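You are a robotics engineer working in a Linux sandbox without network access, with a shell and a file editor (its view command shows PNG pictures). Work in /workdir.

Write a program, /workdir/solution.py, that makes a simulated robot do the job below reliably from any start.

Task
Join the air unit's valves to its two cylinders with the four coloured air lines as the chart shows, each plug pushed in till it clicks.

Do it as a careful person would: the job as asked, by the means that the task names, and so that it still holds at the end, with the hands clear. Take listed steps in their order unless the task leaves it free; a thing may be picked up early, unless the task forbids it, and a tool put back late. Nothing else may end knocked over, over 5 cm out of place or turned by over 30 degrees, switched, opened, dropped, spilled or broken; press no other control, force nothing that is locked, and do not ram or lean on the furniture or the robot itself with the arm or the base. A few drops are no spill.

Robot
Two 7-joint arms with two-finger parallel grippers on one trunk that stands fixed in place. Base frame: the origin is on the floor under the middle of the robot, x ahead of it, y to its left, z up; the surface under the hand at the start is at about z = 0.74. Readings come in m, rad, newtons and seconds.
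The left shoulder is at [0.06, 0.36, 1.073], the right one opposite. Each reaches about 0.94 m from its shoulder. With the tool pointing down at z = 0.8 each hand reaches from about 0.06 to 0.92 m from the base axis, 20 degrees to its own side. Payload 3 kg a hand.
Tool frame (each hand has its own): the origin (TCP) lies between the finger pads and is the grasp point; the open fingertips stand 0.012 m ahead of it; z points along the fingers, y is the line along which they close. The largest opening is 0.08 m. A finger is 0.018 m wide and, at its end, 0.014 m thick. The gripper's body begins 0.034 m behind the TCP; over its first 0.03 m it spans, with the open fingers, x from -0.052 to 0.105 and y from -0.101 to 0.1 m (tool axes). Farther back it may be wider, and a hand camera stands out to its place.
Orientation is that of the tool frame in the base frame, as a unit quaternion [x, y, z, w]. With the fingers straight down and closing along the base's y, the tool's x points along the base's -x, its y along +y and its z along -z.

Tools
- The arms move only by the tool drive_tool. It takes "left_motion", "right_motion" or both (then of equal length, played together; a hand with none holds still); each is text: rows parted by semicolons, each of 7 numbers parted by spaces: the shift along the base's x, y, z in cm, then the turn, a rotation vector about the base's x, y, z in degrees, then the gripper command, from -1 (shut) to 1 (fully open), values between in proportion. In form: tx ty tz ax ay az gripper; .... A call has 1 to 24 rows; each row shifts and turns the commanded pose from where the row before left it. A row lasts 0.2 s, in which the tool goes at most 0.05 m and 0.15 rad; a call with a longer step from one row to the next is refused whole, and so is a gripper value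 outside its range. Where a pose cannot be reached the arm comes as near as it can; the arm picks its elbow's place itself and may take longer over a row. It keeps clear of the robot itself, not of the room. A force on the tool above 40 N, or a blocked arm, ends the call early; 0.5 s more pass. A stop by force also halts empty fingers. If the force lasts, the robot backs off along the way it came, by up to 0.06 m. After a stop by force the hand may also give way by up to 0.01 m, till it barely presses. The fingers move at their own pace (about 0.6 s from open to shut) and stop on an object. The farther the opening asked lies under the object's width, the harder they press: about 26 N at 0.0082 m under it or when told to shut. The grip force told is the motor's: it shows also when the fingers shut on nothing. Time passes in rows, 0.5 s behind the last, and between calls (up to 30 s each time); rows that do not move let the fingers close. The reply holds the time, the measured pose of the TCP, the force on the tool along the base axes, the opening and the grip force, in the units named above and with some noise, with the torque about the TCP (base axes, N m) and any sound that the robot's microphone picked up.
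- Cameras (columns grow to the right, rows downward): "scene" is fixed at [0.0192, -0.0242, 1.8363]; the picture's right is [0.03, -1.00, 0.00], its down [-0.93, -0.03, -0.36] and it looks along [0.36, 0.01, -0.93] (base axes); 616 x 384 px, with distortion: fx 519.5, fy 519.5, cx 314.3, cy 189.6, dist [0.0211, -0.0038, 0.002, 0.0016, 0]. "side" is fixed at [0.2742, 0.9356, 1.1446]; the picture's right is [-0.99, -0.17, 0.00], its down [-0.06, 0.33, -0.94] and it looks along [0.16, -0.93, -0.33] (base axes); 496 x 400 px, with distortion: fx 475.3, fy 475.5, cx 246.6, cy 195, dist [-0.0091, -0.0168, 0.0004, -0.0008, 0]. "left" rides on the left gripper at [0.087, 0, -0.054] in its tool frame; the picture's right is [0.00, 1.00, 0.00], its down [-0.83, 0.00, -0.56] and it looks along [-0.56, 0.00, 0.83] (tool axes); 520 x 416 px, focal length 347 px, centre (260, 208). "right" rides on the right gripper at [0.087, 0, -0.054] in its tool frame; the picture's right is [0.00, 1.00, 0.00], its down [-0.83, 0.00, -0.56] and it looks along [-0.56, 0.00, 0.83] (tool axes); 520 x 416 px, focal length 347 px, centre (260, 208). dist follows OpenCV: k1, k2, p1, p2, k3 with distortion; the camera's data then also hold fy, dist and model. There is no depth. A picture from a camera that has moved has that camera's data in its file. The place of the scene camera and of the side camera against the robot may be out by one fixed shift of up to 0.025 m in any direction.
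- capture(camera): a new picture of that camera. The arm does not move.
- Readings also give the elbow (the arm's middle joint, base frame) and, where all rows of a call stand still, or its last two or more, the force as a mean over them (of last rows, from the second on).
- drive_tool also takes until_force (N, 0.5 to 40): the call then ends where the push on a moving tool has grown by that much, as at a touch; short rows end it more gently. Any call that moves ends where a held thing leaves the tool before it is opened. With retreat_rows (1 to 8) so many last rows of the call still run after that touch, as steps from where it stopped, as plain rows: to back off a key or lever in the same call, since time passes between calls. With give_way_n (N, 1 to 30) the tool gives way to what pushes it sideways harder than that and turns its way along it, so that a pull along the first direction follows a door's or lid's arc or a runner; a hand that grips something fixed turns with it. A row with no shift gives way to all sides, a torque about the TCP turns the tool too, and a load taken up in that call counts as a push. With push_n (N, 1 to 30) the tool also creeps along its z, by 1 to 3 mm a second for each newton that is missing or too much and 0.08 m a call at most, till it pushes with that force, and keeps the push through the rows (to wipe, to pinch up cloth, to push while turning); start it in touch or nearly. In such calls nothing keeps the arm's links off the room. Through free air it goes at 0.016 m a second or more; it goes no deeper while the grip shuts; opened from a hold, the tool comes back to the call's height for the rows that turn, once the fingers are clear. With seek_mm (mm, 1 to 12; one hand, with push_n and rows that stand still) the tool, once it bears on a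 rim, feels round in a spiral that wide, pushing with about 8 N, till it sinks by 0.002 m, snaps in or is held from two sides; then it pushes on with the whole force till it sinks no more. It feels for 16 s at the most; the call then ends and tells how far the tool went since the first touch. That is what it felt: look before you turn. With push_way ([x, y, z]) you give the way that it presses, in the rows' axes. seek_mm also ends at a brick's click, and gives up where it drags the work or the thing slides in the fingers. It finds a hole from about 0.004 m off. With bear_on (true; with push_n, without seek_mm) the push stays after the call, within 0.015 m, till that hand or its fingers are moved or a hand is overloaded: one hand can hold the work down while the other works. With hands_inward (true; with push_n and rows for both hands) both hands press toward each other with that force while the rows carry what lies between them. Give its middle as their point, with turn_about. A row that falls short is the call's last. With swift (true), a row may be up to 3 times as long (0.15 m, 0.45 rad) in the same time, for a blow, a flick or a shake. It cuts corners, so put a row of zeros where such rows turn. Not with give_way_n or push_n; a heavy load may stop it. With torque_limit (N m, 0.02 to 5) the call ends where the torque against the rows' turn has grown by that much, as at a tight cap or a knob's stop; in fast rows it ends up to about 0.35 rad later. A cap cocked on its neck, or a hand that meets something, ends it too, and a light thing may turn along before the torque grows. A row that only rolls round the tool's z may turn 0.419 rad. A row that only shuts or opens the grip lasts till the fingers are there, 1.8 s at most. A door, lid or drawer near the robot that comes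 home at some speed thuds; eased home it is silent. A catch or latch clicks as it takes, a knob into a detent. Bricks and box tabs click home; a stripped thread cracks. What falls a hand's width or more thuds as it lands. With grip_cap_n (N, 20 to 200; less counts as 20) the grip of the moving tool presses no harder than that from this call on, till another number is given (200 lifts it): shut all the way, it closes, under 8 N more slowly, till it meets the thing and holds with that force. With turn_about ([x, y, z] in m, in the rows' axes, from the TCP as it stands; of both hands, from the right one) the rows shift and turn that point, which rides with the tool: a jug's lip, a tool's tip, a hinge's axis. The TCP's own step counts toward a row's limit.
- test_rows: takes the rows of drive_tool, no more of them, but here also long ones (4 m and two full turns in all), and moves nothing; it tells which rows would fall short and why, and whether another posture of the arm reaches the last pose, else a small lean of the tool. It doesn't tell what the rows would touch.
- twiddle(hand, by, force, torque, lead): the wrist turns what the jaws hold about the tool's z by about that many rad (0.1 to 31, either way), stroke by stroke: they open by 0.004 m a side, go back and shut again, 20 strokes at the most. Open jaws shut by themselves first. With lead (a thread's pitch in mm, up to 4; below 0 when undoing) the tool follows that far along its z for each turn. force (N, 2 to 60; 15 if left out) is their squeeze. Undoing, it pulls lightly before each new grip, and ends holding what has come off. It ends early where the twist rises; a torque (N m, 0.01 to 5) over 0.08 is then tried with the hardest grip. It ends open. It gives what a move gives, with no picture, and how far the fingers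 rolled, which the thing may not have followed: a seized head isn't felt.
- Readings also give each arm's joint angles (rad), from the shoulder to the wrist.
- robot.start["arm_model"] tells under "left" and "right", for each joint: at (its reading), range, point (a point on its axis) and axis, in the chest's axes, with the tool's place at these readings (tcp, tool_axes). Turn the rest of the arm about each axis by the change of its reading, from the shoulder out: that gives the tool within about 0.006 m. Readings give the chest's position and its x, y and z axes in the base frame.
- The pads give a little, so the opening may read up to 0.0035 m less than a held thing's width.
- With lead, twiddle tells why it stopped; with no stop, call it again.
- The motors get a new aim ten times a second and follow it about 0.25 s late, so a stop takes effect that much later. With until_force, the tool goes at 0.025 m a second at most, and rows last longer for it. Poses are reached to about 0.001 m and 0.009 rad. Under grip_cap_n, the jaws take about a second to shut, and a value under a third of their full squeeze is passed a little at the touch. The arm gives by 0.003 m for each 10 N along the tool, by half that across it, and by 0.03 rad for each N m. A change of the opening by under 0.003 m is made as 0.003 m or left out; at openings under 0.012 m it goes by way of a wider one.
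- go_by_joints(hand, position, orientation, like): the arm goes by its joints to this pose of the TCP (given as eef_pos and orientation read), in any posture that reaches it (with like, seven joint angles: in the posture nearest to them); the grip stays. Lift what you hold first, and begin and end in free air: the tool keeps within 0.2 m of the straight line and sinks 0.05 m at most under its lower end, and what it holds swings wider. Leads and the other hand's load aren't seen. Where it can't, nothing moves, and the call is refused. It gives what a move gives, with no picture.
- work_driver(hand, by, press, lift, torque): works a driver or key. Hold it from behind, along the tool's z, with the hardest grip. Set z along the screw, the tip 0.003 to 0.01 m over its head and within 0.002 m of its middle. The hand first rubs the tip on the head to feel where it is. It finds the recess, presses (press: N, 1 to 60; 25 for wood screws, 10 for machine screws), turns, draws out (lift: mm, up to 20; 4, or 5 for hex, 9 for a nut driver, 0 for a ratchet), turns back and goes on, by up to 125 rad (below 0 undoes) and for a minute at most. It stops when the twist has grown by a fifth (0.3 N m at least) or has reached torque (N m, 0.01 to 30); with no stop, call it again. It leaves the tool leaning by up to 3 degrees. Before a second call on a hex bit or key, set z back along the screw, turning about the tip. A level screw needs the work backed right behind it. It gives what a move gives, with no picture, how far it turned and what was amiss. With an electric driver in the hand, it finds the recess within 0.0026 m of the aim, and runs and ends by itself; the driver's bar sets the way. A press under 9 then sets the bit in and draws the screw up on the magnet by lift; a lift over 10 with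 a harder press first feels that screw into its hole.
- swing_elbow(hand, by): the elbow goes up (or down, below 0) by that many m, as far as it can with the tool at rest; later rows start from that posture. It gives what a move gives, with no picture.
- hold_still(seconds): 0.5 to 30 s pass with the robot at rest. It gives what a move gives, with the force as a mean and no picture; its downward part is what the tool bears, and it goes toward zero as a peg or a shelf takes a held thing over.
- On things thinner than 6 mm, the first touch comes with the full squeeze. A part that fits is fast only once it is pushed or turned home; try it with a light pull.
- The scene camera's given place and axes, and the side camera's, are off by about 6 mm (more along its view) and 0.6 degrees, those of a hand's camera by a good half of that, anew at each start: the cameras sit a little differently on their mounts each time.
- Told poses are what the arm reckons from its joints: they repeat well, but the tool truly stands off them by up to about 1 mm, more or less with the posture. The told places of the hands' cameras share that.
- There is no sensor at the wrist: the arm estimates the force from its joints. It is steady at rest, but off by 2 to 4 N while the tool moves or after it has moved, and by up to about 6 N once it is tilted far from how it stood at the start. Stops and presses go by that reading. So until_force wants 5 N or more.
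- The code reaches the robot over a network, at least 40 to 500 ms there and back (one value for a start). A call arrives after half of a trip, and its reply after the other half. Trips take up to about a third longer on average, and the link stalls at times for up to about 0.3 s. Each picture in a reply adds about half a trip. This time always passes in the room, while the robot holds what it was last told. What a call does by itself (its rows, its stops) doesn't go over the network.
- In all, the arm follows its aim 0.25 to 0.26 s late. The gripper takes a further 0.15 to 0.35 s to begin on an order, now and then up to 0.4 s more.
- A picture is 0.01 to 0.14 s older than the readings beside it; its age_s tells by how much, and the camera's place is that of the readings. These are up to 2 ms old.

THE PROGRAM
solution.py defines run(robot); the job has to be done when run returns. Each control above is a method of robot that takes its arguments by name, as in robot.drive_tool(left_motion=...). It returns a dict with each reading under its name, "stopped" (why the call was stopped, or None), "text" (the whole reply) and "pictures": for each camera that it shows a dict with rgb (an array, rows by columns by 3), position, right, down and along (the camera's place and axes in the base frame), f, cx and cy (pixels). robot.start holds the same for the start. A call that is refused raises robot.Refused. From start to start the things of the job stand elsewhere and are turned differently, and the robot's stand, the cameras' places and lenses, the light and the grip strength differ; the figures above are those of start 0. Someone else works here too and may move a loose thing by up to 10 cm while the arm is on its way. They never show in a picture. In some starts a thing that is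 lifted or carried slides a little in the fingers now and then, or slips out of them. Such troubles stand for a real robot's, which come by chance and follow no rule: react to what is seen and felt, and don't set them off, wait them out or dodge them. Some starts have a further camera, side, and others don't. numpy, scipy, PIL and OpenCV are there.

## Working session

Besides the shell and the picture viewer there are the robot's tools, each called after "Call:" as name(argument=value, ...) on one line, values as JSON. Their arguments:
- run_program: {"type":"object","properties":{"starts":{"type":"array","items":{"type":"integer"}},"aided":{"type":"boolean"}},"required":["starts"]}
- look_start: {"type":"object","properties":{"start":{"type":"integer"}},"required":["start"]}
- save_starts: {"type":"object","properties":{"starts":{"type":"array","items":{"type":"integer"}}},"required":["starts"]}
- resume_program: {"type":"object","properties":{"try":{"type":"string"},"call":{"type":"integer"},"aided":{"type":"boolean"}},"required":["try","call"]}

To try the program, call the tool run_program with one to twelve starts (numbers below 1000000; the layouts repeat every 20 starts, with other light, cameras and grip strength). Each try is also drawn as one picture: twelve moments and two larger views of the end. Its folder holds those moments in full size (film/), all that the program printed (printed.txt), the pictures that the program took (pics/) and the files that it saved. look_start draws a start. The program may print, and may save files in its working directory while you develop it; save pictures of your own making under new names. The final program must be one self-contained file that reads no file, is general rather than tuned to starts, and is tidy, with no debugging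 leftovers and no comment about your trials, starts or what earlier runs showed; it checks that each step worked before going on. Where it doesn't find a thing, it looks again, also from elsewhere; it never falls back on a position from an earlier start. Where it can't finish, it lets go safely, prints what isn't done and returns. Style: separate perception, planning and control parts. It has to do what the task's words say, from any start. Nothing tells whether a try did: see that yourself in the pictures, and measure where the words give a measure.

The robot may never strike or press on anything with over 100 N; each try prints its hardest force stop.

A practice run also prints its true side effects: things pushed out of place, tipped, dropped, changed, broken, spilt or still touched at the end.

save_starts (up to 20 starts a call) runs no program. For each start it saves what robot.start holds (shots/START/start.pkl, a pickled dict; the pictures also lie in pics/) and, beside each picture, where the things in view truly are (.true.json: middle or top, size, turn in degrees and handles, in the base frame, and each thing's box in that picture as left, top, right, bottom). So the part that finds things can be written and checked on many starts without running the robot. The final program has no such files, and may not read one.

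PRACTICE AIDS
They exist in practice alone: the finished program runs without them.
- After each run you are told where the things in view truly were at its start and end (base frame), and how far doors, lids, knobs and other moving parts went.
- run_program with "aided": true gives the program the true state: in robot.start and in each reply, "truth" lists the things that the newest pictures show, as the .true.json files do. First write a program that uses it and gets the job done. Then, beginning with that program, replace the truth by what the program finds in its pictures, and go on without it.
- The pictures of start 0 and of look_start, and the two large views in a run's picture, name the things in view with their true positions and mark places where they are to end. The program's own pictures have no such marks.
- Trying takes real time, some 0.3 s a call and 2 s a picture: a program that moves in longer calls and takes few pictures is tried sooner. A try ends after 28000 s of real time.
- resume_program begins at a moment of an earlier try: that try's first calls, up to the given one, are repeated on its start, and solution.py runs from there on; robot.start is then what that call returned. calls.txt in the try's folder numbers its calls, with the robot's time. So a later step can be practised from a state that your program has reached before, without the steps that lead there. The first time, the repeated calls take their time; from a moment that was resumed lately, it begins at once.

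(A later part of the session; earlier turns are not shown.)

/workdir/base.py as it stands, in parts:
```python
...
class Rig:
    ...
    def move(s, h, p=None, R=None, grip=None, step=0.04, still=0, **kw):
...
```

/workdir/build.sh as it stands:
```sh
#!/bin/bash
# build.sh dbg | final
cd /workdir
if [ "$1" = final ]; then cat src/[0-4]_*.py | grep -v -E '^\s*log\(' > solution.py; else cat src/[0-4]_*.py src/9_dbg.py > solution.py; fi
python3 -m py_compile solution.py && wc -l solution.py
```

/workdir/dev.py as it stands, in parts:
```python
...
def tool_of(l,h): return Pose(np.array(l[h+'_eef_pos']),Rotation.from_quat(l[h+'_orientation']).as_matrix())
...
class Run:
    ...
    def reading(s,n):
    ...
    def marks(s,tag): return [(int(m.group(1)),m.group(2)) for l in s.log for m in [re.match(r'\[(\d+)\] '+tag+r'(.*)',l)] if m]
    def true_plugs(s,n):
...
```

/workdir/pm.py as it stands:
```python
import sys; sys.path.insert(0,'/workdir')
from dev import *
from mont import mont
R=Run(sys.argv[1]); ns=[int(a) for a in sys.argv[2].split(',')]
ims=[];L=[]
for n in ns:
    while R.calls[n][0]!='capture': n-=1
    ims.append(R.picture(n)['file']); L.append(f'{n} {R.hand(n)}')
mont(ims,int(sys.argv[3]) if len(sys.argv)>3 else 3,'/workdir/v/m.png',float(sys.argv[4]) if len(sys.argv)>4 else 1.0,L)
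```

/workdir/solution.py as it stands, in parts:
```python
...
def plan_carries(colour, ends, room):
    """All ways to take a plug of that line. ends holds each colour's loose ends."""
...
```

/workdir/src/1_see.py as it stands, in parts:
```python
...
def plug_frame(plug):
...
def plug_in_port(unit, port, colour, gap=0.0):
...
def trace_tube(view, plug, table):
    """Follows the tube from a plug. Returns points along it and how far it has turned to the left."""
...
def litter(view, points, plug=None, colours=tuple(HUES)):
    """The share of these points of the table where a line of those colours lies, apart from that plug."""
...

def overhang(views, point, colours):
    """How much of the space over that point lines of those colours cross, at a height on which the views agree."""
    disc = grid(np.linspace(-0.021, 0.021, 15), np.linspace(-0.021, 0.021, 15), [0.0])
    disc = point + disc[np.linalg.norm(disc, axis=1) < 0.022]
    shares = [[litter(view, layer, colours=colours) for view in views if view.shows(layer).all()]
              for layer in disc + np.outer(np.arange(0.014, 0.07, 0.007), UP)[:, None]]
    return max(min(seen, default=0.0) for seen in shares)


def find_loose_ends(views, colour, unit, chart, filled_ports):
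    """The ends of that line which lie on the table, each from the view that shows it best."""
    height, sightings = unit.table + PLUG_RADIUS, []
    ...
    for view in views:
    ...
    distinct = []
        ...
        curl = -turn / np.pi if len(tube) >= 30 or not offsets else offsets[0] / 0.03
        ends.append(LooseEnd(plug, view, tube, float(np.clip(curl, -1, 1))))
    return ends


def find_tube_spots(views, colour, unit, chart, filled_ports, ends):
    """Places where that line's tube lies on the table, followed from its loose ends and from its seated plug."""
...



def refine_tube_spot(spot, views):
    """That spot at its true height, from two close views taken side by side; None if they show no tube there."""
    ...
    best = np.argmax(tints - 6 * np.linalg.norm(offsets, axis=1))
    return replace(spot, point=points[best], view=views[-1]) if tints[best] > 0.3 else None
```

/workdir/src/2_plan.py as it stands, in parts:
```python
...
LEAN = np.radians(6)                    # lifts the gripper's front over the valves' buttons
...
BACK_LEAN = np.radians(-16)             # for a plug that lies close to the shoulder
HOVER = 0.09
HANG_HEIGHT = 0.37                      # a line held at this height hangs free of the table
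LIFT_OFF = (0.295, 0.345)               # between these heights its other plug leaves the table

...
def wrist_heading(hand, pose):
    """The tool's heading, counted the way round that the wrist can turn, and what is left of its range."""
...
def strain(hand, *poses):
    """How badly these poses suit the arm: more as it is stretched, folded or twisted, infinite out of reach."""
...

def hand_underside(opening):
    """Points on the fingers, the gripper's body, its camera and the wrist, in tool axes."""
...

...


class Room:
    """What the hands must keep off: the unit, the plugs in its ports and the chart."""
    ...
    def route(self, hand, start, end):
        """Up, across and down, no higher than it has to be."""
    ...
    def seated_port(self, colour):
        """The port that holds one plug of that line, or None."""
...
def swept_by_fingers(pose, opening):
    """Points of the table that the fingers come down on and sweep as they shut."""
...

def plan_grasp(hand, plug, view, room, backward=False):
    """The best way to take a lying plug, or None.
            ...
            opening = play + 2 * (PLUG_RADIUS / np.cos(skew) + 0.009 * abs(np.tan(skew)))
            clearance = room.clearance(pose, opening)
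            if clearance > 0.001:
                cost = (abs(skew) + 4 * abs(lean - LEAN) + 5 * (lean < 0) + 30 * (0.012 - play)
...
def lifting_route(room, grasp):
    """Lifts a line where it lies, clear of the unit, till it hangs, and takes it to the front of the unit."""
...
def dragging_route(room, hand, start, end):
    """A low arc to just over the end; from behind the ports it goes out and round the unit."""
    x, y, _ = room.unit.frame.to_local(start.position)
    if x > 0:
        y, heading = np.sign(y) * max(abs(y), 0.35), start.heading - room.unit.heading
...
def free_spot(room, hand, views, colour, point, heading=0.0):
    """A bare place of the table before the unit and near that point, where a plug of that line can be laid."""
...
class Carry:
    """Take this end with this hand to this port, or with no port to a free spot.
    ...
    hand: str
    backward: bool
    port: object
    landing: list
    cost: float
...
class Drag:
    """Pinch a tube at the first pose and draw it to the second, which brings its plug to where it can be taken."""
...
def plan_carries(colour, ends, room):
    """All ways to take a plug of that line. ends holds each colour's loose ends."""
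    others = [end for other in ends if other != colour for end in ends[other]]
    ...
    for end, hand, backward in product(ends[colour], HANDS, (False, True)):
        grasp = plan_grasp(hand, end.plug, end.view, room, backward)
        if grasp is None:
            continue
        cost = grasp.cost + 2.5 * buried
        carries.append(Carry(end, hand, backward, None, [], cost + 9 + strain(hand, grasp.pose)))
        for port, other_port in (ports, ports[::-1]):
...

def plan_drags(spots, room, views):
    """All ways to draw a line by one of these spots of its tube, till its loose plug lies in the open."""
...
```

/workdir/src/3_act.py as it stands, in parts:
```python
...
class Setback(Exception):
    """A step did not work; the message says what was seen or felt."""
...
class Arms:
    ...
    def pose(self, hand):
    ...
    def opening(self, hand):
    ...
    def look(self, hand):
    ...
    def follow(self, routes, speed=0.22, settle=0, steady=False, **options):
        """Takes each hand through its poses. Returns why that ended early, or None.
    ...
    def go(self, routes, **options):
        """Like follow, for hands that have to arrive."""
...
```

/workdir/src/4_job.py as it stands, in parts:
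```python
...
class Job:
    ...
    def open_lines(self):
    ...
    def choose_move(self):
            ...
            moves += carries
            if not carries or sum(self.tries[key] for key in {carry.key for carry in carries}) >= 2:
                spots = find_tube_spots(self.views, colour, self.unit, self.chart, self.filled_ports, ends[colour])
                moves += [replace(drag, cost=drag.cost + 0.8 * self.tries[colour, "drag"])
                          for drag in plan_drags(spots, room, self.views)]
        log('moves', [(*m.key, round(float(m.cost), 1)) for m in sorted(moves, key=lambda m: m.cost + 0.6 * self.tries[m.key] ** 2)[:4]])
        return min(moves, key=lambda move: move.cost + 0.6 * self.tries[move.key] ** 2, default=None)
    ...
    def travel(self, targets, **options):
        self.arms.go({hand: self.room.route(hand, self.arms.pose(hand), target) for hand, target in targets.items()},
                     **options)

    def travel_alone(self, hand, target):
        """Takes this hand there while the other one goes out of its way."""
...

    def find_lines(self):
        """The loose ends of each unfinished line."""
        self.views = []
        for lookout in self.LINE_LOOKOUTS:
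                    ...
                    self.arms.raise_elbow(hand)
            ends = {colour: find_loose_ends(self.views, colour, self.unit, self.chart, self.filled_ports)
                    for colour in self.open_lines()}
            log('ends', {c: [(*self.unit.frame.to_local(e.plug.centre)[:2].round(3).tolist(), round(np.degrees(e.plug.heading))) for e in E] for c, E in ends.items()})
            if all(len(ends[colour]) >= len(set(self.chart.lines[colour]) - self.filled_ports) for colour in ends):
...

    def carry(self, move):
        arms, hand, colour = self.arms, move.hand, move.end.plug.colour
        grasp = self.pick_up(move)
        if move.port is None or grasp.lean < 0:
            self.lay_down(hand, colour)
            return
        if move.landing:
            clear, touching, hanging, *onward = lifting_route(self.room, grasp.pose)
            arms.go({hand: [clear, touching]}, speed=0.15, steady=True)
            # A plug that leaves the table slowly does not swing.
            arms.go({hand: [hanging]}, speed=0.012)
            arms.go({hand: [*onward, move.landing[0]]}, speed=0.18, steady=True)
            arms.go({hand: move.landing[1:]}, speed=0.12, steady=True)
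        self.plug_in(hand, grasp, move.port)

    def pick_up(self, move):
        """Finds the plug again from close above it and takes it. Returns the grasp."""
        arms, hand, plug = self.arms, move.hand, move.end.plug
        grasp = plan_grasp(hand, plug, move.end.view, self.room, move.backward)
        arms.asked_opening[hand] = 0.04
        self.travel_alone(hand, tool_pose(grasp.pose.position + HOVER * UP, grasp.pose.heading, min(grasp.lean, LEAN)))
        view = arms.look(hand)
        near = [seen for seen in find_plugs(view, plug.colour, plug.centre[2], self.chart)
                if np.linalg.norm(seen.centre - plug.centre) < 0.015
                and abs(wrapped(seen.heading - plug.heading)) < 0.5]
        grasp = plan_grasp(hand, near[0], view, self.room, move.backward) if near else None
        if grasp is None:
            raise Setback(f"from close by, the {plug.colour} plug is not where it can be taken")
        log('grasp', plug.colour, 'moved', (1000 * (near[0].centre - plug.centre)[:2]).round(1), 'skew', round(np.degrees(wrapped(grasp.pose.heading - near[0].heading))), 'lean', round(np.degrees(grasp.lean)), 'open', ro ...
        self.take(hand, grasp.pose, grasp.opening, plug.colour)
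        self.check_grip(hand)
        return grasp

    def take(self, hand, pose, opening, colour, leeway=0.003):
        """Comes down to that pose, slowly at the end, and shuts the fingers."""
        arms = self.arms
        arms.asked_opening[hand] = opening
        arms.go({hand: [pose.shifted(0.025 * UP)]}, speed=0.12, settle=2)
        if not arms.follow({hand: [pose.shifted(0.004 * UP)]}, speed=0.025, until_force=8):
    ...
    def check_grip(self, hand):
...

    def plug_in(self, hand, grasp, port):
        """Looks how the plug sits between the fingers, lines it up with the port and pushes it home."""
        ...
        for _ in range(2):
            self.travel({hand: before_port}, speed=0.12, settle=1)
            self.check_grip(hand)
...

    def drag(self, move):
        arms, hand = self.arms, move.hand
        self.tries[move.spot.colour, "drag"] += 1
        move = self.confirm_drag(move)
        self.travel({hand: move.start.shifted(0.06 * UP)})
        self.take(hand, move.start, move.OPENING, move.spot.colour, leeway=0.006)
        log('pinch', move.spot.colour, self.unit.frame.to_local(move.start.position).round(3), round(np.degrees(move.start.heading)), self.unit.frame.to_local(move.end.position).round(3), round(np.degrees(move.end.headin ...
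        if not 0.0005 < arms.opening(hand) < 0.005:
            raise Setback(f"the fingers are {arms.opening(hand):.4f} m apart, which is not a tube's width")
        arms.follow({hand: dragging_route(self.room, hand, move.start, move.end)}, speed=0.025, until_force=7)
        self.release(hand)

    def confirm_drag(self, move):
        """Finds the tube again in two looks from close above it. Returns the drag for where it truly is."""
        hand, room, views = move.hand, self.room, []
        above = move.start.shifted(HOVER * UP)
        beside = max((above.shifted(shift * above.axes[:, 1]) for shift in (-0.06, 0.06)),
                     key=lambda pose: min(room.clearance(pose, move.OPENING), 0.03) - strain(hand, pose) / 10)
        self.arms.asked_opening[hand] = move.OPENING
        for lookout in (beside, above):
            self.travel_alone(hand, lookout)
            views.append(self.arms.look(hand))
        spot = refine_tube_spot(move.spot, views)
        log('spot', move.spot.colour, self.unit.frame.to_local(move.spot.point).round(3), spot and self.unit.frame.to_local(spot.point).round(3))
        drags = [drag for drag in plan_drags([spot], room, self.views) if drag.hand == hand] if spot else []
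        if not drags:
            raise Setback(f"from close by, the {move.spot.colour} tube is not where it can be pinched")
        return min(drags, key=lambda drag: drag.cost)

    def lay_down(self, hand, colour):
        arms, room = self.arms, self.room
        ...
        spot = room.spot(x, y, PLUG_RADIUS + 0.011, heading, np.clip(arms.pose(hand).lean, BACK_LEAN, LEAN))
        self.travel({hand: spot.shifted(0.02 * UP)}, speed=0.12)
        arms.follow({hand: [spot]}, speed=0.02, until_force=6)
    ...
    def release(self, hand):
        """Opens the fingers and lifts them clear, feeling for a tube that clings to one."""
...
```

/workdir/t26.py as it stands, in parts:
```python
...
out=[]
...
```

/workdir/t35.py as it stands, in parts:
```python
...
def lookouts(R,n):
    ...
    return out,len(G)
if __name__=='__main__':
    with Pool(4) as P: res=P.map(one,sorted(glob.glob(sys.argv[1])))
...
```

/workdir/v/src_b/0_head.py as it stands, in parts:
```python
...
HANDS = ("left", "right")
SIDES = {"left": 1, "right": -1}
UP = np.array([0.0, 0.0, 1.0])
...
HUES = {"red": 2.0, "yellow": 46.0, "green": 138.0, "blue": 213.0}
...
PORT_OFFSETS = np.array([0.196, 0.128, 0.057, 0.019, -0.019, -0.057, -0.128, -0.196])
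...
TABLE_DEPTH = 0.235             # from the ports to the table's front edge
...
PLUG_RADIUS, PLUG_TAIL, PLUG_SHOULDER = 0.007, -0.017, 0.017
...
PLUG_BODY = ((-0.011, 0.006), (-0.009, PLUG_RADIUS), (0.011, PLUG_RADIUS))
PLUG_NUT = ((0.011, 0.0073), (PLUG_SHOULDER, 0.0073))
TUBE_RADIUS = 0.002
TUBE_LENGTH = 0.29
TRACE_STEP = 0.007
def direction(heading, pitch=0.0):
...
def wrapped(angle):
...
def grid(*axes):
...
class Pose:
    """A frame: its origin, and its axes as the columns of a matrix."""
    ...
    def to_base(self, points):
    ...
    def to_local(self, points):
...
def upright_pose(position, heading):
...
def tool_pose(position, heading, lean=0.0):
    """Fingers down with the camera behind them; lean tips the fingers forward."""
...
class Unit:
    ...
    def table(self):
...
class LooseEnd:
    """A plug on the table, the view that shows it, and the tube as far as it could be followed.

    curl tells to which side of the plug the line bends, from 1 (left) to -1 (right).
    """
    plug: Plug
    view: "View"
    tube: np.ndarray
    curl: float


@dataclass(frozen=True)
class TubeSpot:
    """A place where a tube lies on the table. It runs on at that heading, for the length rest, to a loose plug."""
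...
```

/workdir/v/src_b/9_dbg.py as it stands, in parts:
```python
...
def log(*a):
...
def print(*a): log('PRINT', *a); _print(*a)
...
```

```bash
cd /workdir; python3 - <<'EOF'
def sub(f, a, b):
    s = open(f).read(); assert s.count(a) == 1, (f, a, s.count(a)); open(f, 'w').write(s.replace(a, b))
def between(f, a, b, new):
    s = open(f).read(); i = s.index(a); j = s.index(b, i) if b else len(s); open(f, 'w').write(s[:i] + new + s[j:])
H, S, P, J = 'src/0_head.py', 'src/1_see.py', 'src/2_plan.py', 'src/4_job.py'

sub(H, '''PLUG_NUT = ((0.011, 0.0073), (PLUG_SHOULDER, 0.0073))
''', '''PLUG_NUT = ((0.011, 0.0073), (PLUG_SHOULDER, 0.0073))
PLUG_AS_BALLS = ((-0.007, 0.007), (0.0, 0.007), (0.007, 0.007), (0.013, 0.0075), (0.022, 0.003), (0.028, 0.003))
''')
sub(H, '''    curl tells to which side of the plug the line bends, from 1 (left) to -1 (right).
    """
    plug: Plug
    view: "View"
    tube: np.ndarray
    curl: float
''', '''    curl tells to which side of the plug the line bends, from 1 (left) to -1 (right).
    cover is the share of the space over the plug that other lines cross.
    """
    plug: Plug
    view: "View"
    tube: np.ndarray
    curl: float
    cover: float
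''')

# perception
sub(S, '''def overhang(views, point, colours):
    """How much of the space over that point lines of those colours cross, at a height on which the views agree."""
''', '''def cover(views, point, colour):
    """The share of the space over that point which lines of other colours cross, at a height where all views agree."""
''')
sub(S, '''litter(view, layer, colours=colours) for view in views''', '''litter(view, layer, colours=set(HUES) - {colour}) for view in views''')
sub(S, '''ends.append(LooseEnd(plug, view, tube, float(np.clip(curl, -1, 1))))''', '''ends.append(LooseEnd(plug, view, tube, float(np.clip(curl, -1, 1)), cover(views, plug.centre, colour)))''')
between(S, 'def find_tube_spots(', 'def refine_tube_spot(', '''def spots_along(view, colour, points, unit, from_loose_end):
    """Places on a traced tube where it lies on the table."""
    spots = []
    for index in range(3, len(points) - 1, 2):
        x, _, z = unit.frame.to_local(points[index])
        way = (points[index + 1] - points[index - 1]) * (-1 if from_loose_end else 1)
        rest = (index * TRACE_STEP if from_loose_end else TUBE_LENGTH - index * TRACE_STEP) - PLUG_TAIL
        if x > 0.012 - TABLE_DEPTH and z < 2 * TUBE_RADIUS:
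            spots.append(TubeSpot(colour, points[index], np.arctan2(way[1], way[0]), rest, view))
    return spots


def find_tube_spots(views, colour, unit, chart, filled_ports, ends):
    """Places where that line's tube lies on the table, followed from its loose ends and from its seated plug."""
    spots = [spot for end in ends for spot in spots_along(end.view, colour, end.tube, unit, True)]
    for port in filled_ports.intersection(chart.lines[colour]):
        traces = [(view, trace_tube(view, plug_in_port(unit, port, colour), unit.table)[0]) for view in views]
        view, points = max(traces, key=lambda trace: len(trace[1]))
        spots += spots_along(view, colour, points, unit, False)
    return spots


''')

# planning
sub(P, '''def plan_grasp(hand, plug, view, room, backward=False):''', '''def finger_room(pose, opening, neighbours):
    """How far the fingers keep from these plugs as they come down to that pose and shut."""
    tips = upright_pose(pose.to_base([0.0, 0.0, 0.006]), pose.heading)
    along, radii = np.transpose(PLUG_AS_BALLS)
    balls = np.reshape([plug.centre + np.outer(along, plug.axis) for plug in neighbours], (-1, len(along), 3))
    beyond = np.abs(tips.to_local(balls)[..., :2]) - [0.009, opening / 2 + 0.016]
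    return (np.linalg.norm(np.maximum(beyond, 0), axis=2) - radii).min(initial=np.inf)


def neighbours_of(plug, ends):
    """The other loose plugs. ends holds each colour's loose ends."""
    return [end.plug for own in ends.values() for end in own if np.linalg.norm(end.plug.centre - plug.centre) > 0.008]


def plan_grasp(hand, plug, view, room, neighbours, backward=False):''')
sub(P, '''            clearance = room.clearance(pose, opening)
''', '''            clearance = min(room.clearance(pose, opening), finger_room(pose, opening, neighbours))
''')
sub(P, '''grasp = plan_grasp(hand, end.plug, end.view, room, backward)''', '''grasp = plan_grasp(hand, end.plug, end.view, room, neighbours_of(end.plug, ends), backward)''')
sub(P, '''cost = grasp.cost + 2.5 * buried''', '''cost = grasp.cost + 2.5 * buried + 70 * end.cover''')
sub(P, '''"""All ways to take a plug of that line. ends holds each colour's loose ends."""''', '''"""All ways to take a plug of that line."""''')
sub(P, '''    """A low arc to just over the end; from behind the ports it goes out and round the unit."""
    x, y, _ = room.unit.frame.to_local(start.position)
    if x > 0:''', '''    """A low arc to just over the end; a long way from behind the ports goes out and round the unit."""
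    x, y, _ = room.unit.frame.to_local(start.position)
    if x > 0 and np.linalg.norm(end.position - start.position) > 1.5 * NUDGE:''')
sub(P, '''HOVER = 0.09
''', '''HOVER = 0.09
NUDGE = 0.06                            # how far a plug is shifted to make room for the fingers
''')
between(P, 'def plan_drags(', None, '''def pinch_pose(room, spot, heading):
    return tool_pose([*spot.point[:2], max(room.unit.table + 0.013, spot.point[2] + 0.004)], heading)


def plan_pinches(spot, hand, goal, turn, cost, room, views, plugs):
    """All ways for that hand to pinch the tube at that spot, draw it to the goal and turn it by that much."""
    drags, cost = [], cost + 15 * spot.rest + 40 * cover(views, spot.point, spot.colour)
    for skew, half_turn in grid(np.radians([0, -30, 30]), [0, np.pi]):
        start = pinch_pose(room, spot, spot.heading + skew + half_turn)
        end = tool_pose([*goal[:2], room.unit.table + 0.016], start.heading + turn)
        clearance = min(room.clearance(start, Drag.OPENING), room.clearance(end.shifted(0.006 * UP), Drag.OPENING),
                        finger_room(start, Drag.OPENING, plugs))
        if clearance > 0.002 and abs(wrist_heading(hand, end)[0] - wrist_heading(hand, start)[0] - turn) < 1:
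            clutter = litter(spot.view, swept_by_fingers(start, Drag.OPENING))
            drags.append(Drag(spot, hand, start, end, cost + abs(skew) + 60 * clutter + strain(hand, start, end)))
    return [drag for drag in drags if drag.cost < np.inf]


def plan_drags(spots, ends, room, views):
    """All ways to draw a line by one of these spots of its tube, till its loose plug lies in the open."""
    drags, unit, plugs = [], room.unit, [end.plug for own in ends.values() for end in own]
    for spot, hand in product(spots, HANDS):
        seated = room.seated_port(spot.colour)
        if seated is None:
            side, toward = np.sign(unit.frame.to_local(spot.point)[1]), spot.point
        else:
            side = np.sign(PORT_OFFSETS[list(room.chart.lines[spot.colour])].mean() - PORT_OFFSETS[seated])
            toward = unit.port(seated) + side * TUBE_LENGTH * unit.frame.axes[:, 1]
        heading = unit.heading + side * np.interp(spot.rest, [0.05, 0.13], np.radians([50, 90]))
        goal = (unit.frame.to_base(free_spot(room, hand, views, spot.colour, toward))
                - min(spot.rest, 0.09) * direction(heading))
        turn = wrapped(heading - spot.heading)
        if (np.linalg.norm(goal - spot.point) > 0.03 or abs(turn) > 0.5) and within_tube_reach(room, spot, goal):
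            drags += plan_pinches(spot, hand, goal, turn, 9 * (seated is None), room, views, plugs)
    return drags


def plan_nudges(end, ends, room, views):
    """All ways to shift a plug aside or back by its tube, to where the fingers have room for it."""
    plug, neighbours, drags = end.plug, neighbours_of(end.plug, ends), []
    spots = [spot for spot in spots_along(end.view, plug.colour, end.tube, room.unit, True) if spot.rest < 0.085]
    for angle in np.radians([90, -90, 135, -135, 180]):
        shift = NUDGE * direction(plug.heading + angle)
        shifted = replace(plug, centre=plug.centre + shift)
        in_the_way = any(np.linalg.norm(plug.centre + shift / 2 - other.centre) < NUDGE / 2 for other in neighbours)
        grasps = [grasp for hand in HANDS if (grasp := plan_grasp(hand, shifted, end.view, room, neighbours))]
        if grasps and not in_the_way and room.unit.frame.to_local(shifted.centre)[0] > 0.035 - TABLE_DEPTH:
            cost = (1 + 6 * (room.seated_port(plug.colour) is None) + min(grasp.cost for grasp in grasps)
                    + 70 * cover(views, shifted.centre, plug.colour))
            drags += [drag for spot, hand in product(spots, HANDS) if within_tube_reach(room, spot, spot.point + shift)
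                      for drag in plan_pinches(spot, hand, spot.point + shift, 0.0, cost, room, views, neighbours)]
    return drags


def within_tube_reach(room, spot, goal):
    """Whether that spot of a tube can go to the goal without pulling on the line's seated plug."""
    seated = room.seated_port(spot.colour)
    if seated is None:
        return True
    tail = plug_frame(plug_in_port(room.unit, seated, spot.colour)).to_base([PLUG_TAIL, 0, 0])
    return np.linalg.norm(goal - tail) < TUBE_LENGTH - spot.rest

''')

# job
sub(J, '''            if not carries or sum(self.tries[key] for key in {carry.key for carry in carries}) >= 2:
                spots = find_tube_spots(self.views, colour, self.unit, self.chart, self.filled_ports, ends[colour])
                moves += [replace(drag, cost=drag.cost + 0.8 * self.tries[colour, "drag"])
                          for drag in plan_drags(spots, room, self.views)]
''', '''            failures = sum(self.tries[key] for key in {carry.key for carry in carries})
            if failures >= 2 or all(carry.end.cover > 0.04 for carry in carries):
                spots = find_tube_spots(self.views, colour, self.unit, self.chart, self.filled_ports, ends[colour])
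                drags = plan_drags(spots, ends, room, self.views)
                drags += [drag for end in ends[colour] for drag in plan_nudges(end, ends, room, self.views)]
                moves += [replace(drag, cost=drag.cost + 0.8 * self.tries[colour, "drag"]) for drag in drags]
''')
sub(J, '''        self.arms.go({hand: self.room.route(hand, self.arms.pose(hand), target) for hand, target in targets.items()},
                     **options)
''', '''        """Takes each hand to its target: together, or one after the other where their ways come close."""
        starts = {hand: self.arms.pose(hand) for hand in targets}
        for hands in order_of_travel(starts, targets):
            self.arms.go({hand: self.room.route(hand, starts[hand], targets[hand]) for hand in hands}, **options)
''')
sub(P, '''def hand_underside(''', '''def order_of_travel(starts, targets):
    """The groups of hands that move at a time. Where their ways come close, the one that draws back goes first."""
    outward = {hand: SIDES[hand] * np.array([starts[hand].position[1], targets[hand].position[1]]) for hand in targets}
    if sum(way.min() for way in outward.values()) > 0.27:
        return [list(targets)]
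    return [[hand] for hand in sorted(targets, key=lambda hand: outward[hand][0] - outward[hand][1])]


def hand_underside(''')
between(J, '    def carry(self, move):', '    def take(self', '''    def carry(self, move):
        arms, hand, colour = self.arms, move.hand, move.end.plug.colour
        grasp = self.pick_up(move)
        if move.port is None or grasp.lean < 0:
            self.lay_down(hand, colour)
            return
        # A line that crosses over the plug may have got between the fingers; it must not be pulled on.
        guard = {"until_force": 10} if move.end.cover > 0.02 else {}
        if move.landing:
            clear, touching, hanging, *onward = lifting_route(self.room, grasp.pose)
            arms.go({hand: [clear, touching]}, speed=0.15, steady=True, **guard)
            # A plug that leaves the table slowly does not swing.
            arms.go({hand: [hanging]}, speed=0.012)
            arms.go({hand: [*onward, move.landing[0]]}, speed=0.18, steady=True)
            arms.go({hand: move.landing[1:]}, speed=0.12, steady=True)
        self.plug_in(hand, grasp, move.port, **guard)

    def pick_up(self, move):
        """Finds the plug again from close above it and takes it. Returns the grasp."""
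        arms, hand, plug = self.arms, move.hand, move.end.plug
        arms.asked_opening[hand] = 0.04
        above = move.grasp.pose.shifted(HOVER * UP)
        self.travel_alone(hand, tool_pose(above.position, above.heading, min(move.grasp.lean, LEAN)))
        view = arms.look(hand)
        ends = self.loose_ends([view])
        near = [end.plug for end in ends[plug.colour] if np.linalg.norm(end.plug.centre - plug.centre) < 0.015
                and abs(wrapped(end.plug.heading - plug.heading)) < 0.5]
        seen = min(near, key=lambda other: np.linalg.norm(other.centre - plug.centre), default=None)
        grasp = seen and plan_grasp(hand, seen, view, self.room, neighbours_of(seen, ends), move.backward)
        if grasp is None:
            log('not taken', len(near), {c: len(e) for c, e in ends.items()})
            raise Setback(f"from close by, the {plug.colour} plug is not where it can be taken")
        log('grasp', plug.colour, 'moved', (1000 * (seen.centre - plug.centre)[:2]).round(1), 'skew', round(np.degrees(wrapped(grasp.pose.heading - seen.heading))), 'lean', round(np.degrees(grasp.lean)), 'open', round(grasp.opening, 3), 'cost', round(grasp.cost, 2), 'clear', round(self.room.clearance(grasp.pose, grasp.opening), 4), 'room', round(finger_room(grasp.pose, grasp.opening, neighbours_of(seen, ends)), 4), 'cover', round(move.end.cover, 3))
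        self.take(hand, grasp.pose, grasp.opening, plug.colour)
        self.check_grip(hand)
        return grasp

''')
sub(J, 'def plug_in(self, hand, grasp, port):', 'def plug_in(self, hand, grasp, port, **guard):')
sub(J, 'self.travel({hand: before_port}, speed=0.12, settle=1)', 'self.travel({hand: before_port}, speed=0.12, settle=1, **guard)')
sub(J, '''            ends = {colour: find_loose_ends(self.views, colour, self.unit, self.chart, self.filled_ports)
                    for colour in self.open_lines()}
''', '''            ends = self.loose_ends(self.views)
''')
sub(J, '''    def find_lines(self):
        """The loose ends of each unfinished line."""
''', '''    def loose_ends(self, views):
        return {colour: find_loose_ends(views, colour, self.unit, self.chart, self.filled_ports)
                for colour in self.open_lines()}

    def find_lines(self):
        """The loose ends of each unfinished line, from as many lookouts as it takes to see them all."""
''')
sub(P, '''    backward: bool
    port: object''', '''    backward: bool
    grasp: Grasp
    port: object''')
s = open(P).read(); s = s.replace('Carry(end, hand, backward, ', 'Carry(end, hand, backward, grasp, '); open(P, 'w').write(s)
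between(J, '    def drag(self, move):', '    def lay_down(', '''    def drag(self, move):
        arms, hand = self.arms, move.hand
        self.tries[move.spot.colour, "drag"] += 1
        arms.asked_opening[hand] = move.OPENING
        start = self.confirm_pinch(move)
        self.travel({hand: start.shifted(0.06 * UP)})
        self.take(hand, start, move.OPENING, move.spot.colour, leeway=0.006)
        log('pinch', move.spot.colour, self.unit.frame.to_local(start.position).round(3), round(np.degrees(start.heading)), self.unit.frame.to_local(move.end.position).round(3), round(np.degrees(move.end.heading)), 'rest', round(move.spot.rest, 3), 'opening', arms.opening(hand))
        if not 0.0005 < arms.opening(hand) < 0.005:
            raise Setback(f"the fingers are {arms.opening(hand):.4f} m apart, which is not a tube's width")
        arms.follow({hand: dragging_route(self.room, hand, start, move.end)}, speed=0.025, until_force=7)
        self.release(hand)

    def confirm_pinch(self, move):
        """Finds the tube again in two looks from close above it. Returns the pose at which to pinch it."""
        hand, room, views = move.hand, self.room, []
        above = move.start.shifted(HOVER * UP)
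        beside = max((above.shifted(shift * above.axes[:, 1]) for shift in (-0.06, 0.06)),
                     key=lambda pose: min(room.clearance(pose, move.OPENING), 0.03) - strain(hand, pose) / 10)
        for lookout in (beside, above):
            self.travel_alone(hand, lookout)
            views.append(self.arms.look(hand))
        spot = refine_tube_spot(move.spot, views)
        log('spot', move.spot.colour, self.unit.frame.to_local(move.spot.point).round(3), spot and self.unit.frame.to_local(spot.point).round(3))
        start = spot and pinch_pose(room, spot, move.start.heading)
        if start is None or room.clearance(start, move.OPENING) < 0.001:
            raise Setback(f"from close by, the {move.spot.colour} tube is not where it can be pinched")
        return start

''')
sub(J, 'self.travel({hand: spot.shifted(0.02 * UP)}, speed=0.12)', 'self.travel({hand: spot.shifted(0.02 * UP)}, speed=0.025, until_force=10)')
sub(S, 'return replace(spot, point=points[best], view=views[-1]) if', 'return replace(spot, point=points[best]) if')
EOF
./build.sh dbg; python3 --version
cat > t36.py <<'EOF'
from t35 import *
def one(d):
    R=Run(d); G=R.marks('grasp'); out=[]
    for (n,t),(nn,_) in zip(G,G[1:]+[(10**6,'')]):
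        col=t.split()[0]; h=R.hand(n); dn=[m for m,_ in R.marks('down') if m>n][0]; T=tool_of(R.calls[dn][2],h); p=T.position.copy(); p[2]=R.unit.table+0.007
        filled=set()
        for m,tt in R.marks('gap'):
            if m<n: filled.add(int(tt.split()[0]))
        v=R.view(n); ends={c:find_loose_ends([v],c,R.unit,R.chart,filled) for c,ports in R.chart.lines.items() if not filled>=set(ports)}
        ev=[re.sub(r'.*(clinging|STOP|met|apart|slid).*',r'\1',l) for l in R.log if n<int(l[1:l.index(']')])<min(nn,n+22) and re.search('clinging|STOP|met |apart|slid',l)]
        near=sorted(ends.get(col,[]),key=lambda e:np.linalg.norm(e.plug.centre-p))
        if not near or np.linalg.norm(near[0].plug.centre-p)>0.012: out.append(f'{d[-3:]} {n} NOT FOUND {ev}'); continue
        plug=near[0].plug; op=float(t.split('open')[1].split()[0]); nb=neighbours_of(plug,ends)
        T=Pose(np.r_[T.position[:2],R.unit.table+0.016],T.axes); fr=finger_room(T,op,nb)
        back=abs(wrapped(T.heading-plug.heading))>1.6
        g=plan_grasp(h,plug,v,Room(R.unit,R.chart,filled),nb,back)
        if ev or fr<0.005 or g is None: out.append(f"{d[-3:]} {n} nb{len(nb)} {1000*fr:.1f} {'none' if g is None else round(g.cost,1)} {','.join(ev)}")
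    return out,len(G)
if __name__=='__main__':
    with Pool(4) as P: res=P.map(one,sorted(glob.glob(sys.argv[1])))
    for o,_ in res: print(*o,sep=' | ') if o else 0
    print(sum(n for _,n in res))
EOF
time python3 t36.py 'runs/042_*'
```

```text
1637 solution.py
Python 3.13.15
400 63 nb1 0.9 1.7  | 400 185 nb1 -7.5 none apart | 400 205 nb1 -6.6 none met | 400 217 nb1 -6.3 none met | 400 229 nb1 -6.2 none met | 400 241 nb1 -2.9 none met | 400 256 nb1 -2.8 none  | 400 282 nb0 inf 0.5 slid
402 203 nb1 -3.3 none met | 402 216 nb1 -3.0 none met | 402 229 nb1 -7.1 none met | 402 241 nb1 -5.1 none met | 402 253 nb1 -4.0 2.9 met | 402 266 nb1 -4.1 2.8 met | 402 278 nb1 -3.0 none met | 402 332 nb1 -6.6 none met | 402 345 nb1 -7.5 none met | 402 358 nb1 -4.2 none met | 402 370 nb1 -7.5 none met | 402 384 nb1 -7.5 none apart | 402 404 nb1 -7.0 none met | 402 439 nb1 -4.8 none apart | 402 459 nb1 -3.0 none met | 402 472 nb1 -3.0 none met | 402 487 nb1 -3.0 none met | 402 501 nb1 -7.5 none met | 402 515 nb1 -3.0 none met | 402 528 nb1 -3.0 none met | 402 561 nb0 inf 0.0 met | 402 576 nb1 -3.0 1.2  | 402 614 nb1 -2.4 none  | 402 633 nb1 26.5 0.0 STOP
403 84 nb1 0.2 1.0 
404 210 nb1 96.2 3.6 clinging | 404 240 nb1 -6.8 none apart | 404 261 nb1 -3.0 none apart | 404 282 nb1 -2.3 none 
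405 89 nb1 4.5 0.4  | 405 232 nb1 -2.3 none met | 405 263 nb1 0.0 1.5 met | 405 276 nb1 -5.5 none apart
406 180 nb1 -3.3 none met | 406 193 nb1 -3.8 none apart | 406 213 nb1 -3.0 none slid
407 186 nb1 2.9 0.9  | 407 211 nb1 -3.0 none met | 407 223 nb1 -3.3 none met | 407 235 nb1 -3.0 none met | 407 248 nb1 -1.9 2.3 met | 407 260 nb1 1.0 1.3  | 407 283 nb1 0.8 3.3 met | 407 296 nb1 -3.0 none STOP,clinging | 407 349 nb0 inf 3.5 slid | 407 387 NOT FOUND []
408 185 nb1 -7.1 none apart | 408 206 nb1 -3.0 none apart
410 93 nb1 8.4 0.0 STOP | 410 161 nb1 -2.2 none  | 410 185 nb1 0.7 0.9  | 410 211 nb0 inf 0.0 STOP | 410 254 nb1 10.3 0.0 STOP | 410 274 nb1 1.6 0.9  | 410 296 nb1 -1.6 none 
411 36 nb1 -1.6 1.6  | 411 105 nb2 -3.2 5.9 met | 411 117 nb2 -5.0 5.6 met | 411 129 nb2 -4.2 none apart | 411 171 nb1 4.5 0.2  | 411 220 nb1 -3.0 none met | 411 384 nb0 inf 2.8 clinging
181
real	0m25.158s
user	0m45.726s
sys	0m0.428s
```

```bash
cd /workdir; grep -E "^\[(37[0-9]|38[0-9])\]" runs/042_start407/log.txt | grep -v "gap" | cut -c1-170 | sed 's/np.int64//g'; grep -h -E "PRINT|not taken|^\[2[2-6][0-9]\] (ends|moves|grasp)" runs/042_start411/log.txt | sed -n 7,24p | cut -c1-200 | sed 's/np.int64//g'; python3 pm.py 042_start411 230,231,233,253 4 0.9
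```

```text
[372] down False [ 0.  -0.5  0.3]
[385] ends {'yellow': [(-0.097, -0.163, -55)], 'green': [(-0.044, -0.213, -20)]}
[385] moves [('green', 'right', False, 6, 1.4), ('green', 'left', False, 6, 1.6), ('yellow', 'left', False, 7, 4.7), ('yellow', 'right', False, 7, 4.4)]
[387] grasp green moved [ 1.2 -1.1] skew 24 lean 6 open 0.035 cost 0.42 clear 0.0071 overhang 0.0
[133] PRINT Setback: the fingers are 0.0179 m apart, which is not a plug's width
[154] PRINT FORCED DROP red [0.081 0.443 0.166]
[156] PRINT Setback: the left hand ended 0.130 m short (forced drop)
[220] grasp yellow moved [3.2 3.2] skew -24 lean 6 open 0.035 cost 0.97 clear 0.0079 overhang 0.0
[223] PRINT Setback: the hand met something on its way down to the yellow line
[231] ends {'yellow': [(-0.078, 0.384, 56), (-0.004, 0.339, 43)], 'blue': [(0.159, -0.243, 27), (0.179, -0.296, 23)]}
[231] moves [('yellow', 'left', False, 4, 4.5), ('yellow', 'left', False, 4, 4.9), ('yellow', 'left', False, 4, 5.4), ('yellow', 'left', False, None, 9.7)]
[233] PRINT Setback: from close by, the yellow plug is not where it can be taken
[241] ends {'yellow': [(0.001, 0.363, 23), (-0.08, 0.477, 65)], 'blue': [(0.159, -0.243, 27), (0.179, -0.296, 23)]}
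[241] moves [('yellow', 'left', False, None, 9.7), ('yellow', 'left', True, None, 9.7), ('yellow', 'left', False, None, 9.8), ('yellow', 'left', True, None, 9.9)]
[243] PRINT Setback: from close by, the yellow plug is not where it can be taken
[251] ends {'yellow': [(0.008, 0.384, -35), (0.022, 0.566, 32)], 'blue': [(0.16, -0.243, 27), (0.179, -0.296, 21)]}
[251] moves [('yellow', 'left', True, None, 10.0), ('yellow', 'left', 1, 10.4), ('yellow', 'left', False, None, 9.8), ('yellow', 'left', 1, 10.5)]
[253] PRINT Setback: from close by, the yellow plug is not where it can be taken
[261] ends {'yellow': [(0.012, 0.389, -54), (0.068, 0.584, 27)], 'blue': [(0.16, -0.244, 27), (0.18, -0.296, 22)]}
[261] moves [('yellow', 'left', 1, 10.4), ('yellow', 'left', False, None, 9.8), ('yellow', 'left', 1, 10.6), ('yellow', 'left', 1, 10.6)]
[409] PRINT All four lines are joined as the chart shows.
```

View /workdir/v/m.png

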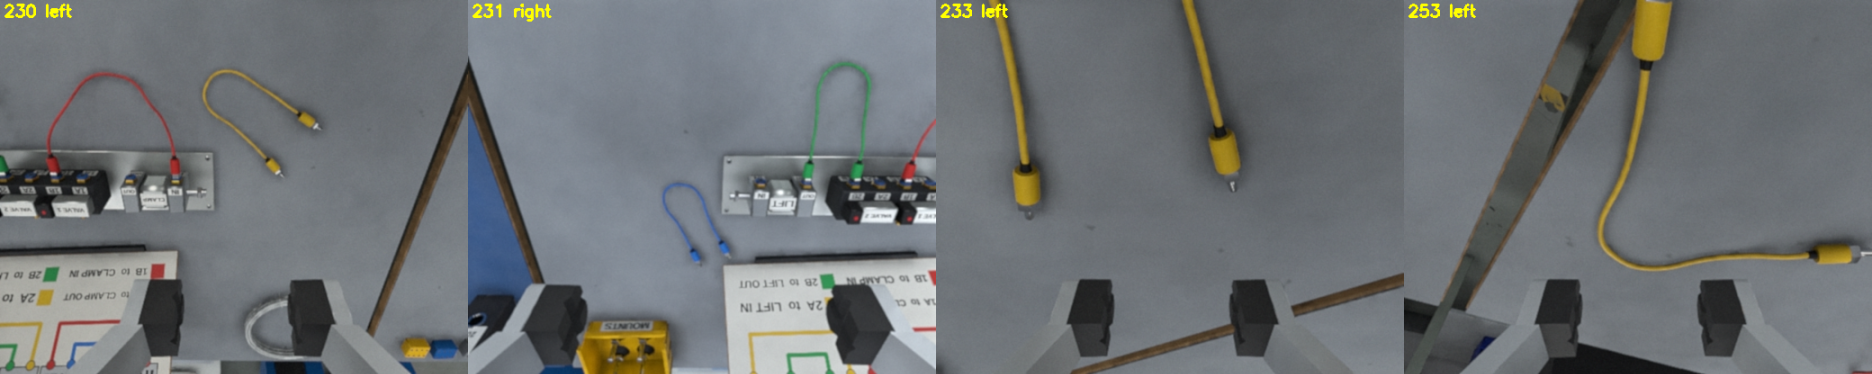

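```bash
cd /workdir; cat > t37.py <<'EOF'
from dev import *
import sys
np.set_printoptions(precision=3,suppress=True,linewidth=200)
R=Run(sys.argv[1]); col=sys.argv[2]
for n in range(int(sys.argv[3]),int(sys.argv[4])):
    if R.calls[n][0]=='capture':
        P=[p for p in R.true_plugs(n) if p.colour==col]
        if P: print(n,round(R.reading(n)['time']),*[f'{R.unit.frame.to_local(p.centre)} {np.degrees(p.heading):.0f} {np.degrees(p.pitch):.0f} |' for p in P])
EOF
python3 t37.py 042_start411 yellow 130 300; grep -E "^\[(2[6-9][0-9]|3[0-3][0-9])\] (pinch|spot|grasp|PRINT)" runs/042_start411/log.txt | cut -c1-140
```

```text
143 267 [-0.039  0.328  0.006] 19 0 | [-0.01   0.319  0.006] 30 0 |
144 267 [-0.039  0.328  0.006] 19 0 | [-0.01   0.319  0.006] 30 0 |
146 270 [-0.039  0.328  0.006] 19 0 | [-0.01   0.319  0.006] 30 0 |
147 270 [-0.039  0.328  0.006] 19 0 | [-0.01   0.319  0.006] 30 0 |
149 277 [-0.039  0.328  0.006] 19 0 | [-0.01   0.319  0.006] 30 0 |
165 308 [-0.039  0.328  0.006] 19 0 | [-0.01   0.319  0.006] 30 0 |
166 308 [-0.039  0.328  0.006] 19 0 | [-0.01   0.319  0.006] 30 0 |
168 310 [-0.039  0.328  0.006] 19 0 | [-0.01   0.319  0.006] 30 0 |
169 310 [-0.039  0.328  0.006] 19 0 | [-0.01   0.319  0.006] 30 0 |
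171 317 [-0.039  0.328  0.006] 19 0 | [-0.01   0.319  0.006] 30 0 |
181 345 [-0.039  0.328  0.006] 19 0 | [-0.01   0.319  0.006] 30 0 |
192 373 [-0.039  0.328  0.006] 19 0 | [-0.01   0.319  0.006] 30 0 |
194 376 [-0.039  0.328  0.006] 19 0 | [-0.01   0.319  0.006] 30 0 |
195 376 [-0.039  0.328  0.006] 19 0 | [-0.01   0.319  0.006] 30 0 |
197 382 [-0.039  0.328  0.006] 19 0 | [-0.01   0.319  0.006] 30 0 |
203 393 [-0.039  0.328  0.006] 19 0 | [-0.01   0.319  0.006] 30 0 |
214 421 [-0.039  0.328  0.006] 19 0 | [-0.01   0.319  0.006] 30 0 |
216 424 [-0.039  0.328  0.006] 19 0 | [-0.01   0.319  0.006] 30 0 |
217 424 [-0.039  0.328  0.006] 19 0 | [-0.01   0.319  0.006] 30 0 |
220 432 [-0.039  0.328  0.006] 19 0 | [-0.01   0.319  0.006] 30 0 |
227 443 [-0.06   0.375  0.006] 47 0 | [-0.003  0.335  0.006] 41 0 |
228 443 [-0.06   0.375  0.006] 47 0 | [-0.004  0.335  0.006] 41 0 |
230 446 [-0.076  0.389  0.006] 58 0 | [0.    0.344 0.006] 42 0 |
231 446 [-0.076  0.389  0.006] 59 0 | [0.001 0.344 0.006] 43 0 |
233 451 [-0.103  0.402  0.006] 75 0 | [0.007 0.358 0.006] 44 0 |
237 458 [-0.09   0.46   0.006] 73 0 | [0.005 0.364 0.006] 33 0 |
238 458 [-0.09   0.461  0.006] 73 0 | [0.005 0.364 0.006] 33 0 |
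240 460 [-0.077  0.482  0.006] 65 0 | [0.005 0.368 0.006] 23 0 |
241 460 [-0.076  0.482  0.006] 65 0 | [0.005 0.368 0.006] 22 0 |
243 466 [-0.044  0.524  0.006] 52 0 | [0.007 0.378 0.006] 0 0 |
247 473 [0.007 0.563 0.006] 37 0 | [0.011 0.385 0.006] -25 0 |
248 473 [0.008 0.564 0.006] 37 0 | [0.011 0.385 0.006] -26 0 |
250 476 [0.027 0.574 0.006] 33 0 | [0.012 0.388 0.006] -34 0 |
251 476 [0.027 0.574 0.006] 33 0 | [0.012 0.388 0.006] -34 0 |
253 484 [0.072 0.592 0.006] 26 0 | [0.017 0.393 0.006] -53 0 |
257 493 [0.072 0.592 0.006] 26 0 | [0.017 0.393 0.006] -53 0 |
258 493 [0.072 0.592 0.006] 26 0 | [0.017 0.393 0.006] -53 0 |
260 496 [0.072 0.592 0.006] 26 0 | [0.017 0.393 0.006] -53 0 |
261 496 [0.072 0.592 0.006] 26 0 | [0.017 0.393 0.006] -53 0 |
263 501 [0.072 0.592 0.006] 26 0 | [0.017 0.393 0.006] -53 0 |
265 503 [0.072 0.592 0.006] 26 0 | [0.017 0.393 0.006] -53 0 |
281 546 [-0.126  0.303  0.006] 35 0 | [-0.112  0.228  0.007] 30 -1 |
282 546 [-0.126  0.303  0.006] 35 0 | [-0.112  0.228  0.007] 30 -1 |
285 554 [-0.126  0.303  0.006] 35 0 | [-0.112  0.228  0.007] 30 -1 |
295 578 [-0.147 -0.017  0.006] 69 0 | [-0.054 -0.196  0.068] 1 -1 |
[265] spot yellow [-0.008  0.42   0.002] [-0.006  0.422  0.005]
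[270] pinch yellow [-0.006  0.422  0.013] -48 [-0.154  0.201  0.016] 50 rest 0.038 opening 0.0022
[285] grasp yellow moved [3.4 3.5] skew 0 lean 6 open 0.026 cost 0.0 clear 0.0205 overhang 0.0
[311] grasp yellow moved [-2.1  0.2] skew 0 lean 6 open 0.026 cost 0.0 clear 0.0125 overhang 0.0
[336] spot blue [ 0.131 -0.317  0.002] [ 0.131 -0.316  0.002]
```

```bash
cd /workdir; ./build.sh dbg && cat stress.py >> solution.py; python3 -m pyflakes solution.py 2>/dev/null | head
cat > t38.py <<'EOF'
from t35 import *
import time
np.set_printoptions(precision=3,suppress=True,linewidth=200)
for a in sys.argv[1:]:
    r,n=a.split(':'); R=Run(r); n=int(n); V=lookouts(R,n)
    filled={int(tt.split()[0]) for m,tt in R.marks('gap') if m<n}; room=Room(R.unit,R.chart,filled); t=time.time()
    ends={c:find_loose_ends(V,c,R.unit,R.chart,filled) for c,ports in R.chart.lines.items() if not filled>=set(ports)}
    col=[tt.split()[0] for m,tt in R.marks('grasp') if m==n][0]
    C=plan_carries(col,ends,room); D=plan_drags(find_tube_spots(V,col,R.unit,R.chart,filled,ends[col]),ends,room,V); N=[d for e in ends[col] for d in plan_nudges(e,ends,room,V)]
    b=lambda L:min(L,key=lambda m:m.cost,default=None); L=R.unit.frame.to_local
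    print(a,[(L(e.plug.centre)[:2],round(np.degrees(e.plug.heading)),round(e.cover,2)) for e in ends[col]],'carry',b(C) and round(b(C).cost,1),'drag',b(D) and round(b(D).cost,1),'nudge',b(N) and (round(b(N).cost,1),L(b(N).start.position)[:2],L(b(N).end.position)[:2],round(b(N).spot.rest,3)),f'{time.time()-t:.1f}s')
EOF
python3 t38.py 042_start402:203 042_start402:332 042_start400:185 042_start407:296 042_start408:185 042_start404:210 042_start411:384 042_start411:105 | sed 's/np.float64//g; s/array//g'
```

```text
1637 solution.py
042_start402:203 [(([-0.002,  0.305]), -27, 0.0), (([0.02 , 0.325]), -39, 0.0)] carry None drag 10.2 nudge ((8.2), ([-0.035,  0.323]), ([-0.092,  0.304]), 0.038) 3.0s
042_start402:332 [(([-0.131,  0.204]), 51, 0.0), (([-0.112,  0.199]), 62, 0.07)] carry None drag 11.1 nudge ((8.5), ([-0.166,  0.165]), ([-0.212,  0.203]), 0.052) 2.7s
042_start400:185 [(([-0.099, -0.033]), 86, 0.0), (([-0.115, -0.019]), 65, 0.0)] carry None drag 10.4 nudge ((8.2), ([-0.131, -0.054]), ([-0.185, -0.029]), 0.038) 2.8s
042_start407:296 [(([-0.081, -0.025]), 24, 0.05), (([-0.052, -0.044]), -7, 0.09)] carry 9.8 drag 11.4 nudge ((15.9), ([-0.154, -0.054]), ([-0.21 , -0.032]), 0.08) 2.3s
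042_start408:185 [(([0.263, 0.279]), -39, 0.0), (([0.281, 0.287]), -46, 0.0)] carry None drag 10.9 nudge ((8.9), ([0.221, 0.31 ]), ([0.183, 0.263]), 0.052) 4.4s
042_start404:210 [(([-0.073,  0.142]), 49, 0.1)] carry 9.7 drag 2.7 nudge ((13.6), ([-0.137,  0.099]), ([-0.182,  0.139]), 0.08) 2.0s
042_start411:384 [(([-0.101,  0.177]), 45, 0.1)] carry 10.2 drag 2.0 nudge ((7.3), ([-0.16 ,  0.122]), ([-0.202,  0.165]), 0.08) 2.1s
042_start411:105 [(([-0.039,  0.317]), 27, 0.06), (([-0.017,  0.31 ]), 48, 0.0)] carry 18.3 drag 10.2 nudge ((8.2), ([-0.073,  0.3  ]), ([-0.127,  0.273]), 0.038) 3.0s
```

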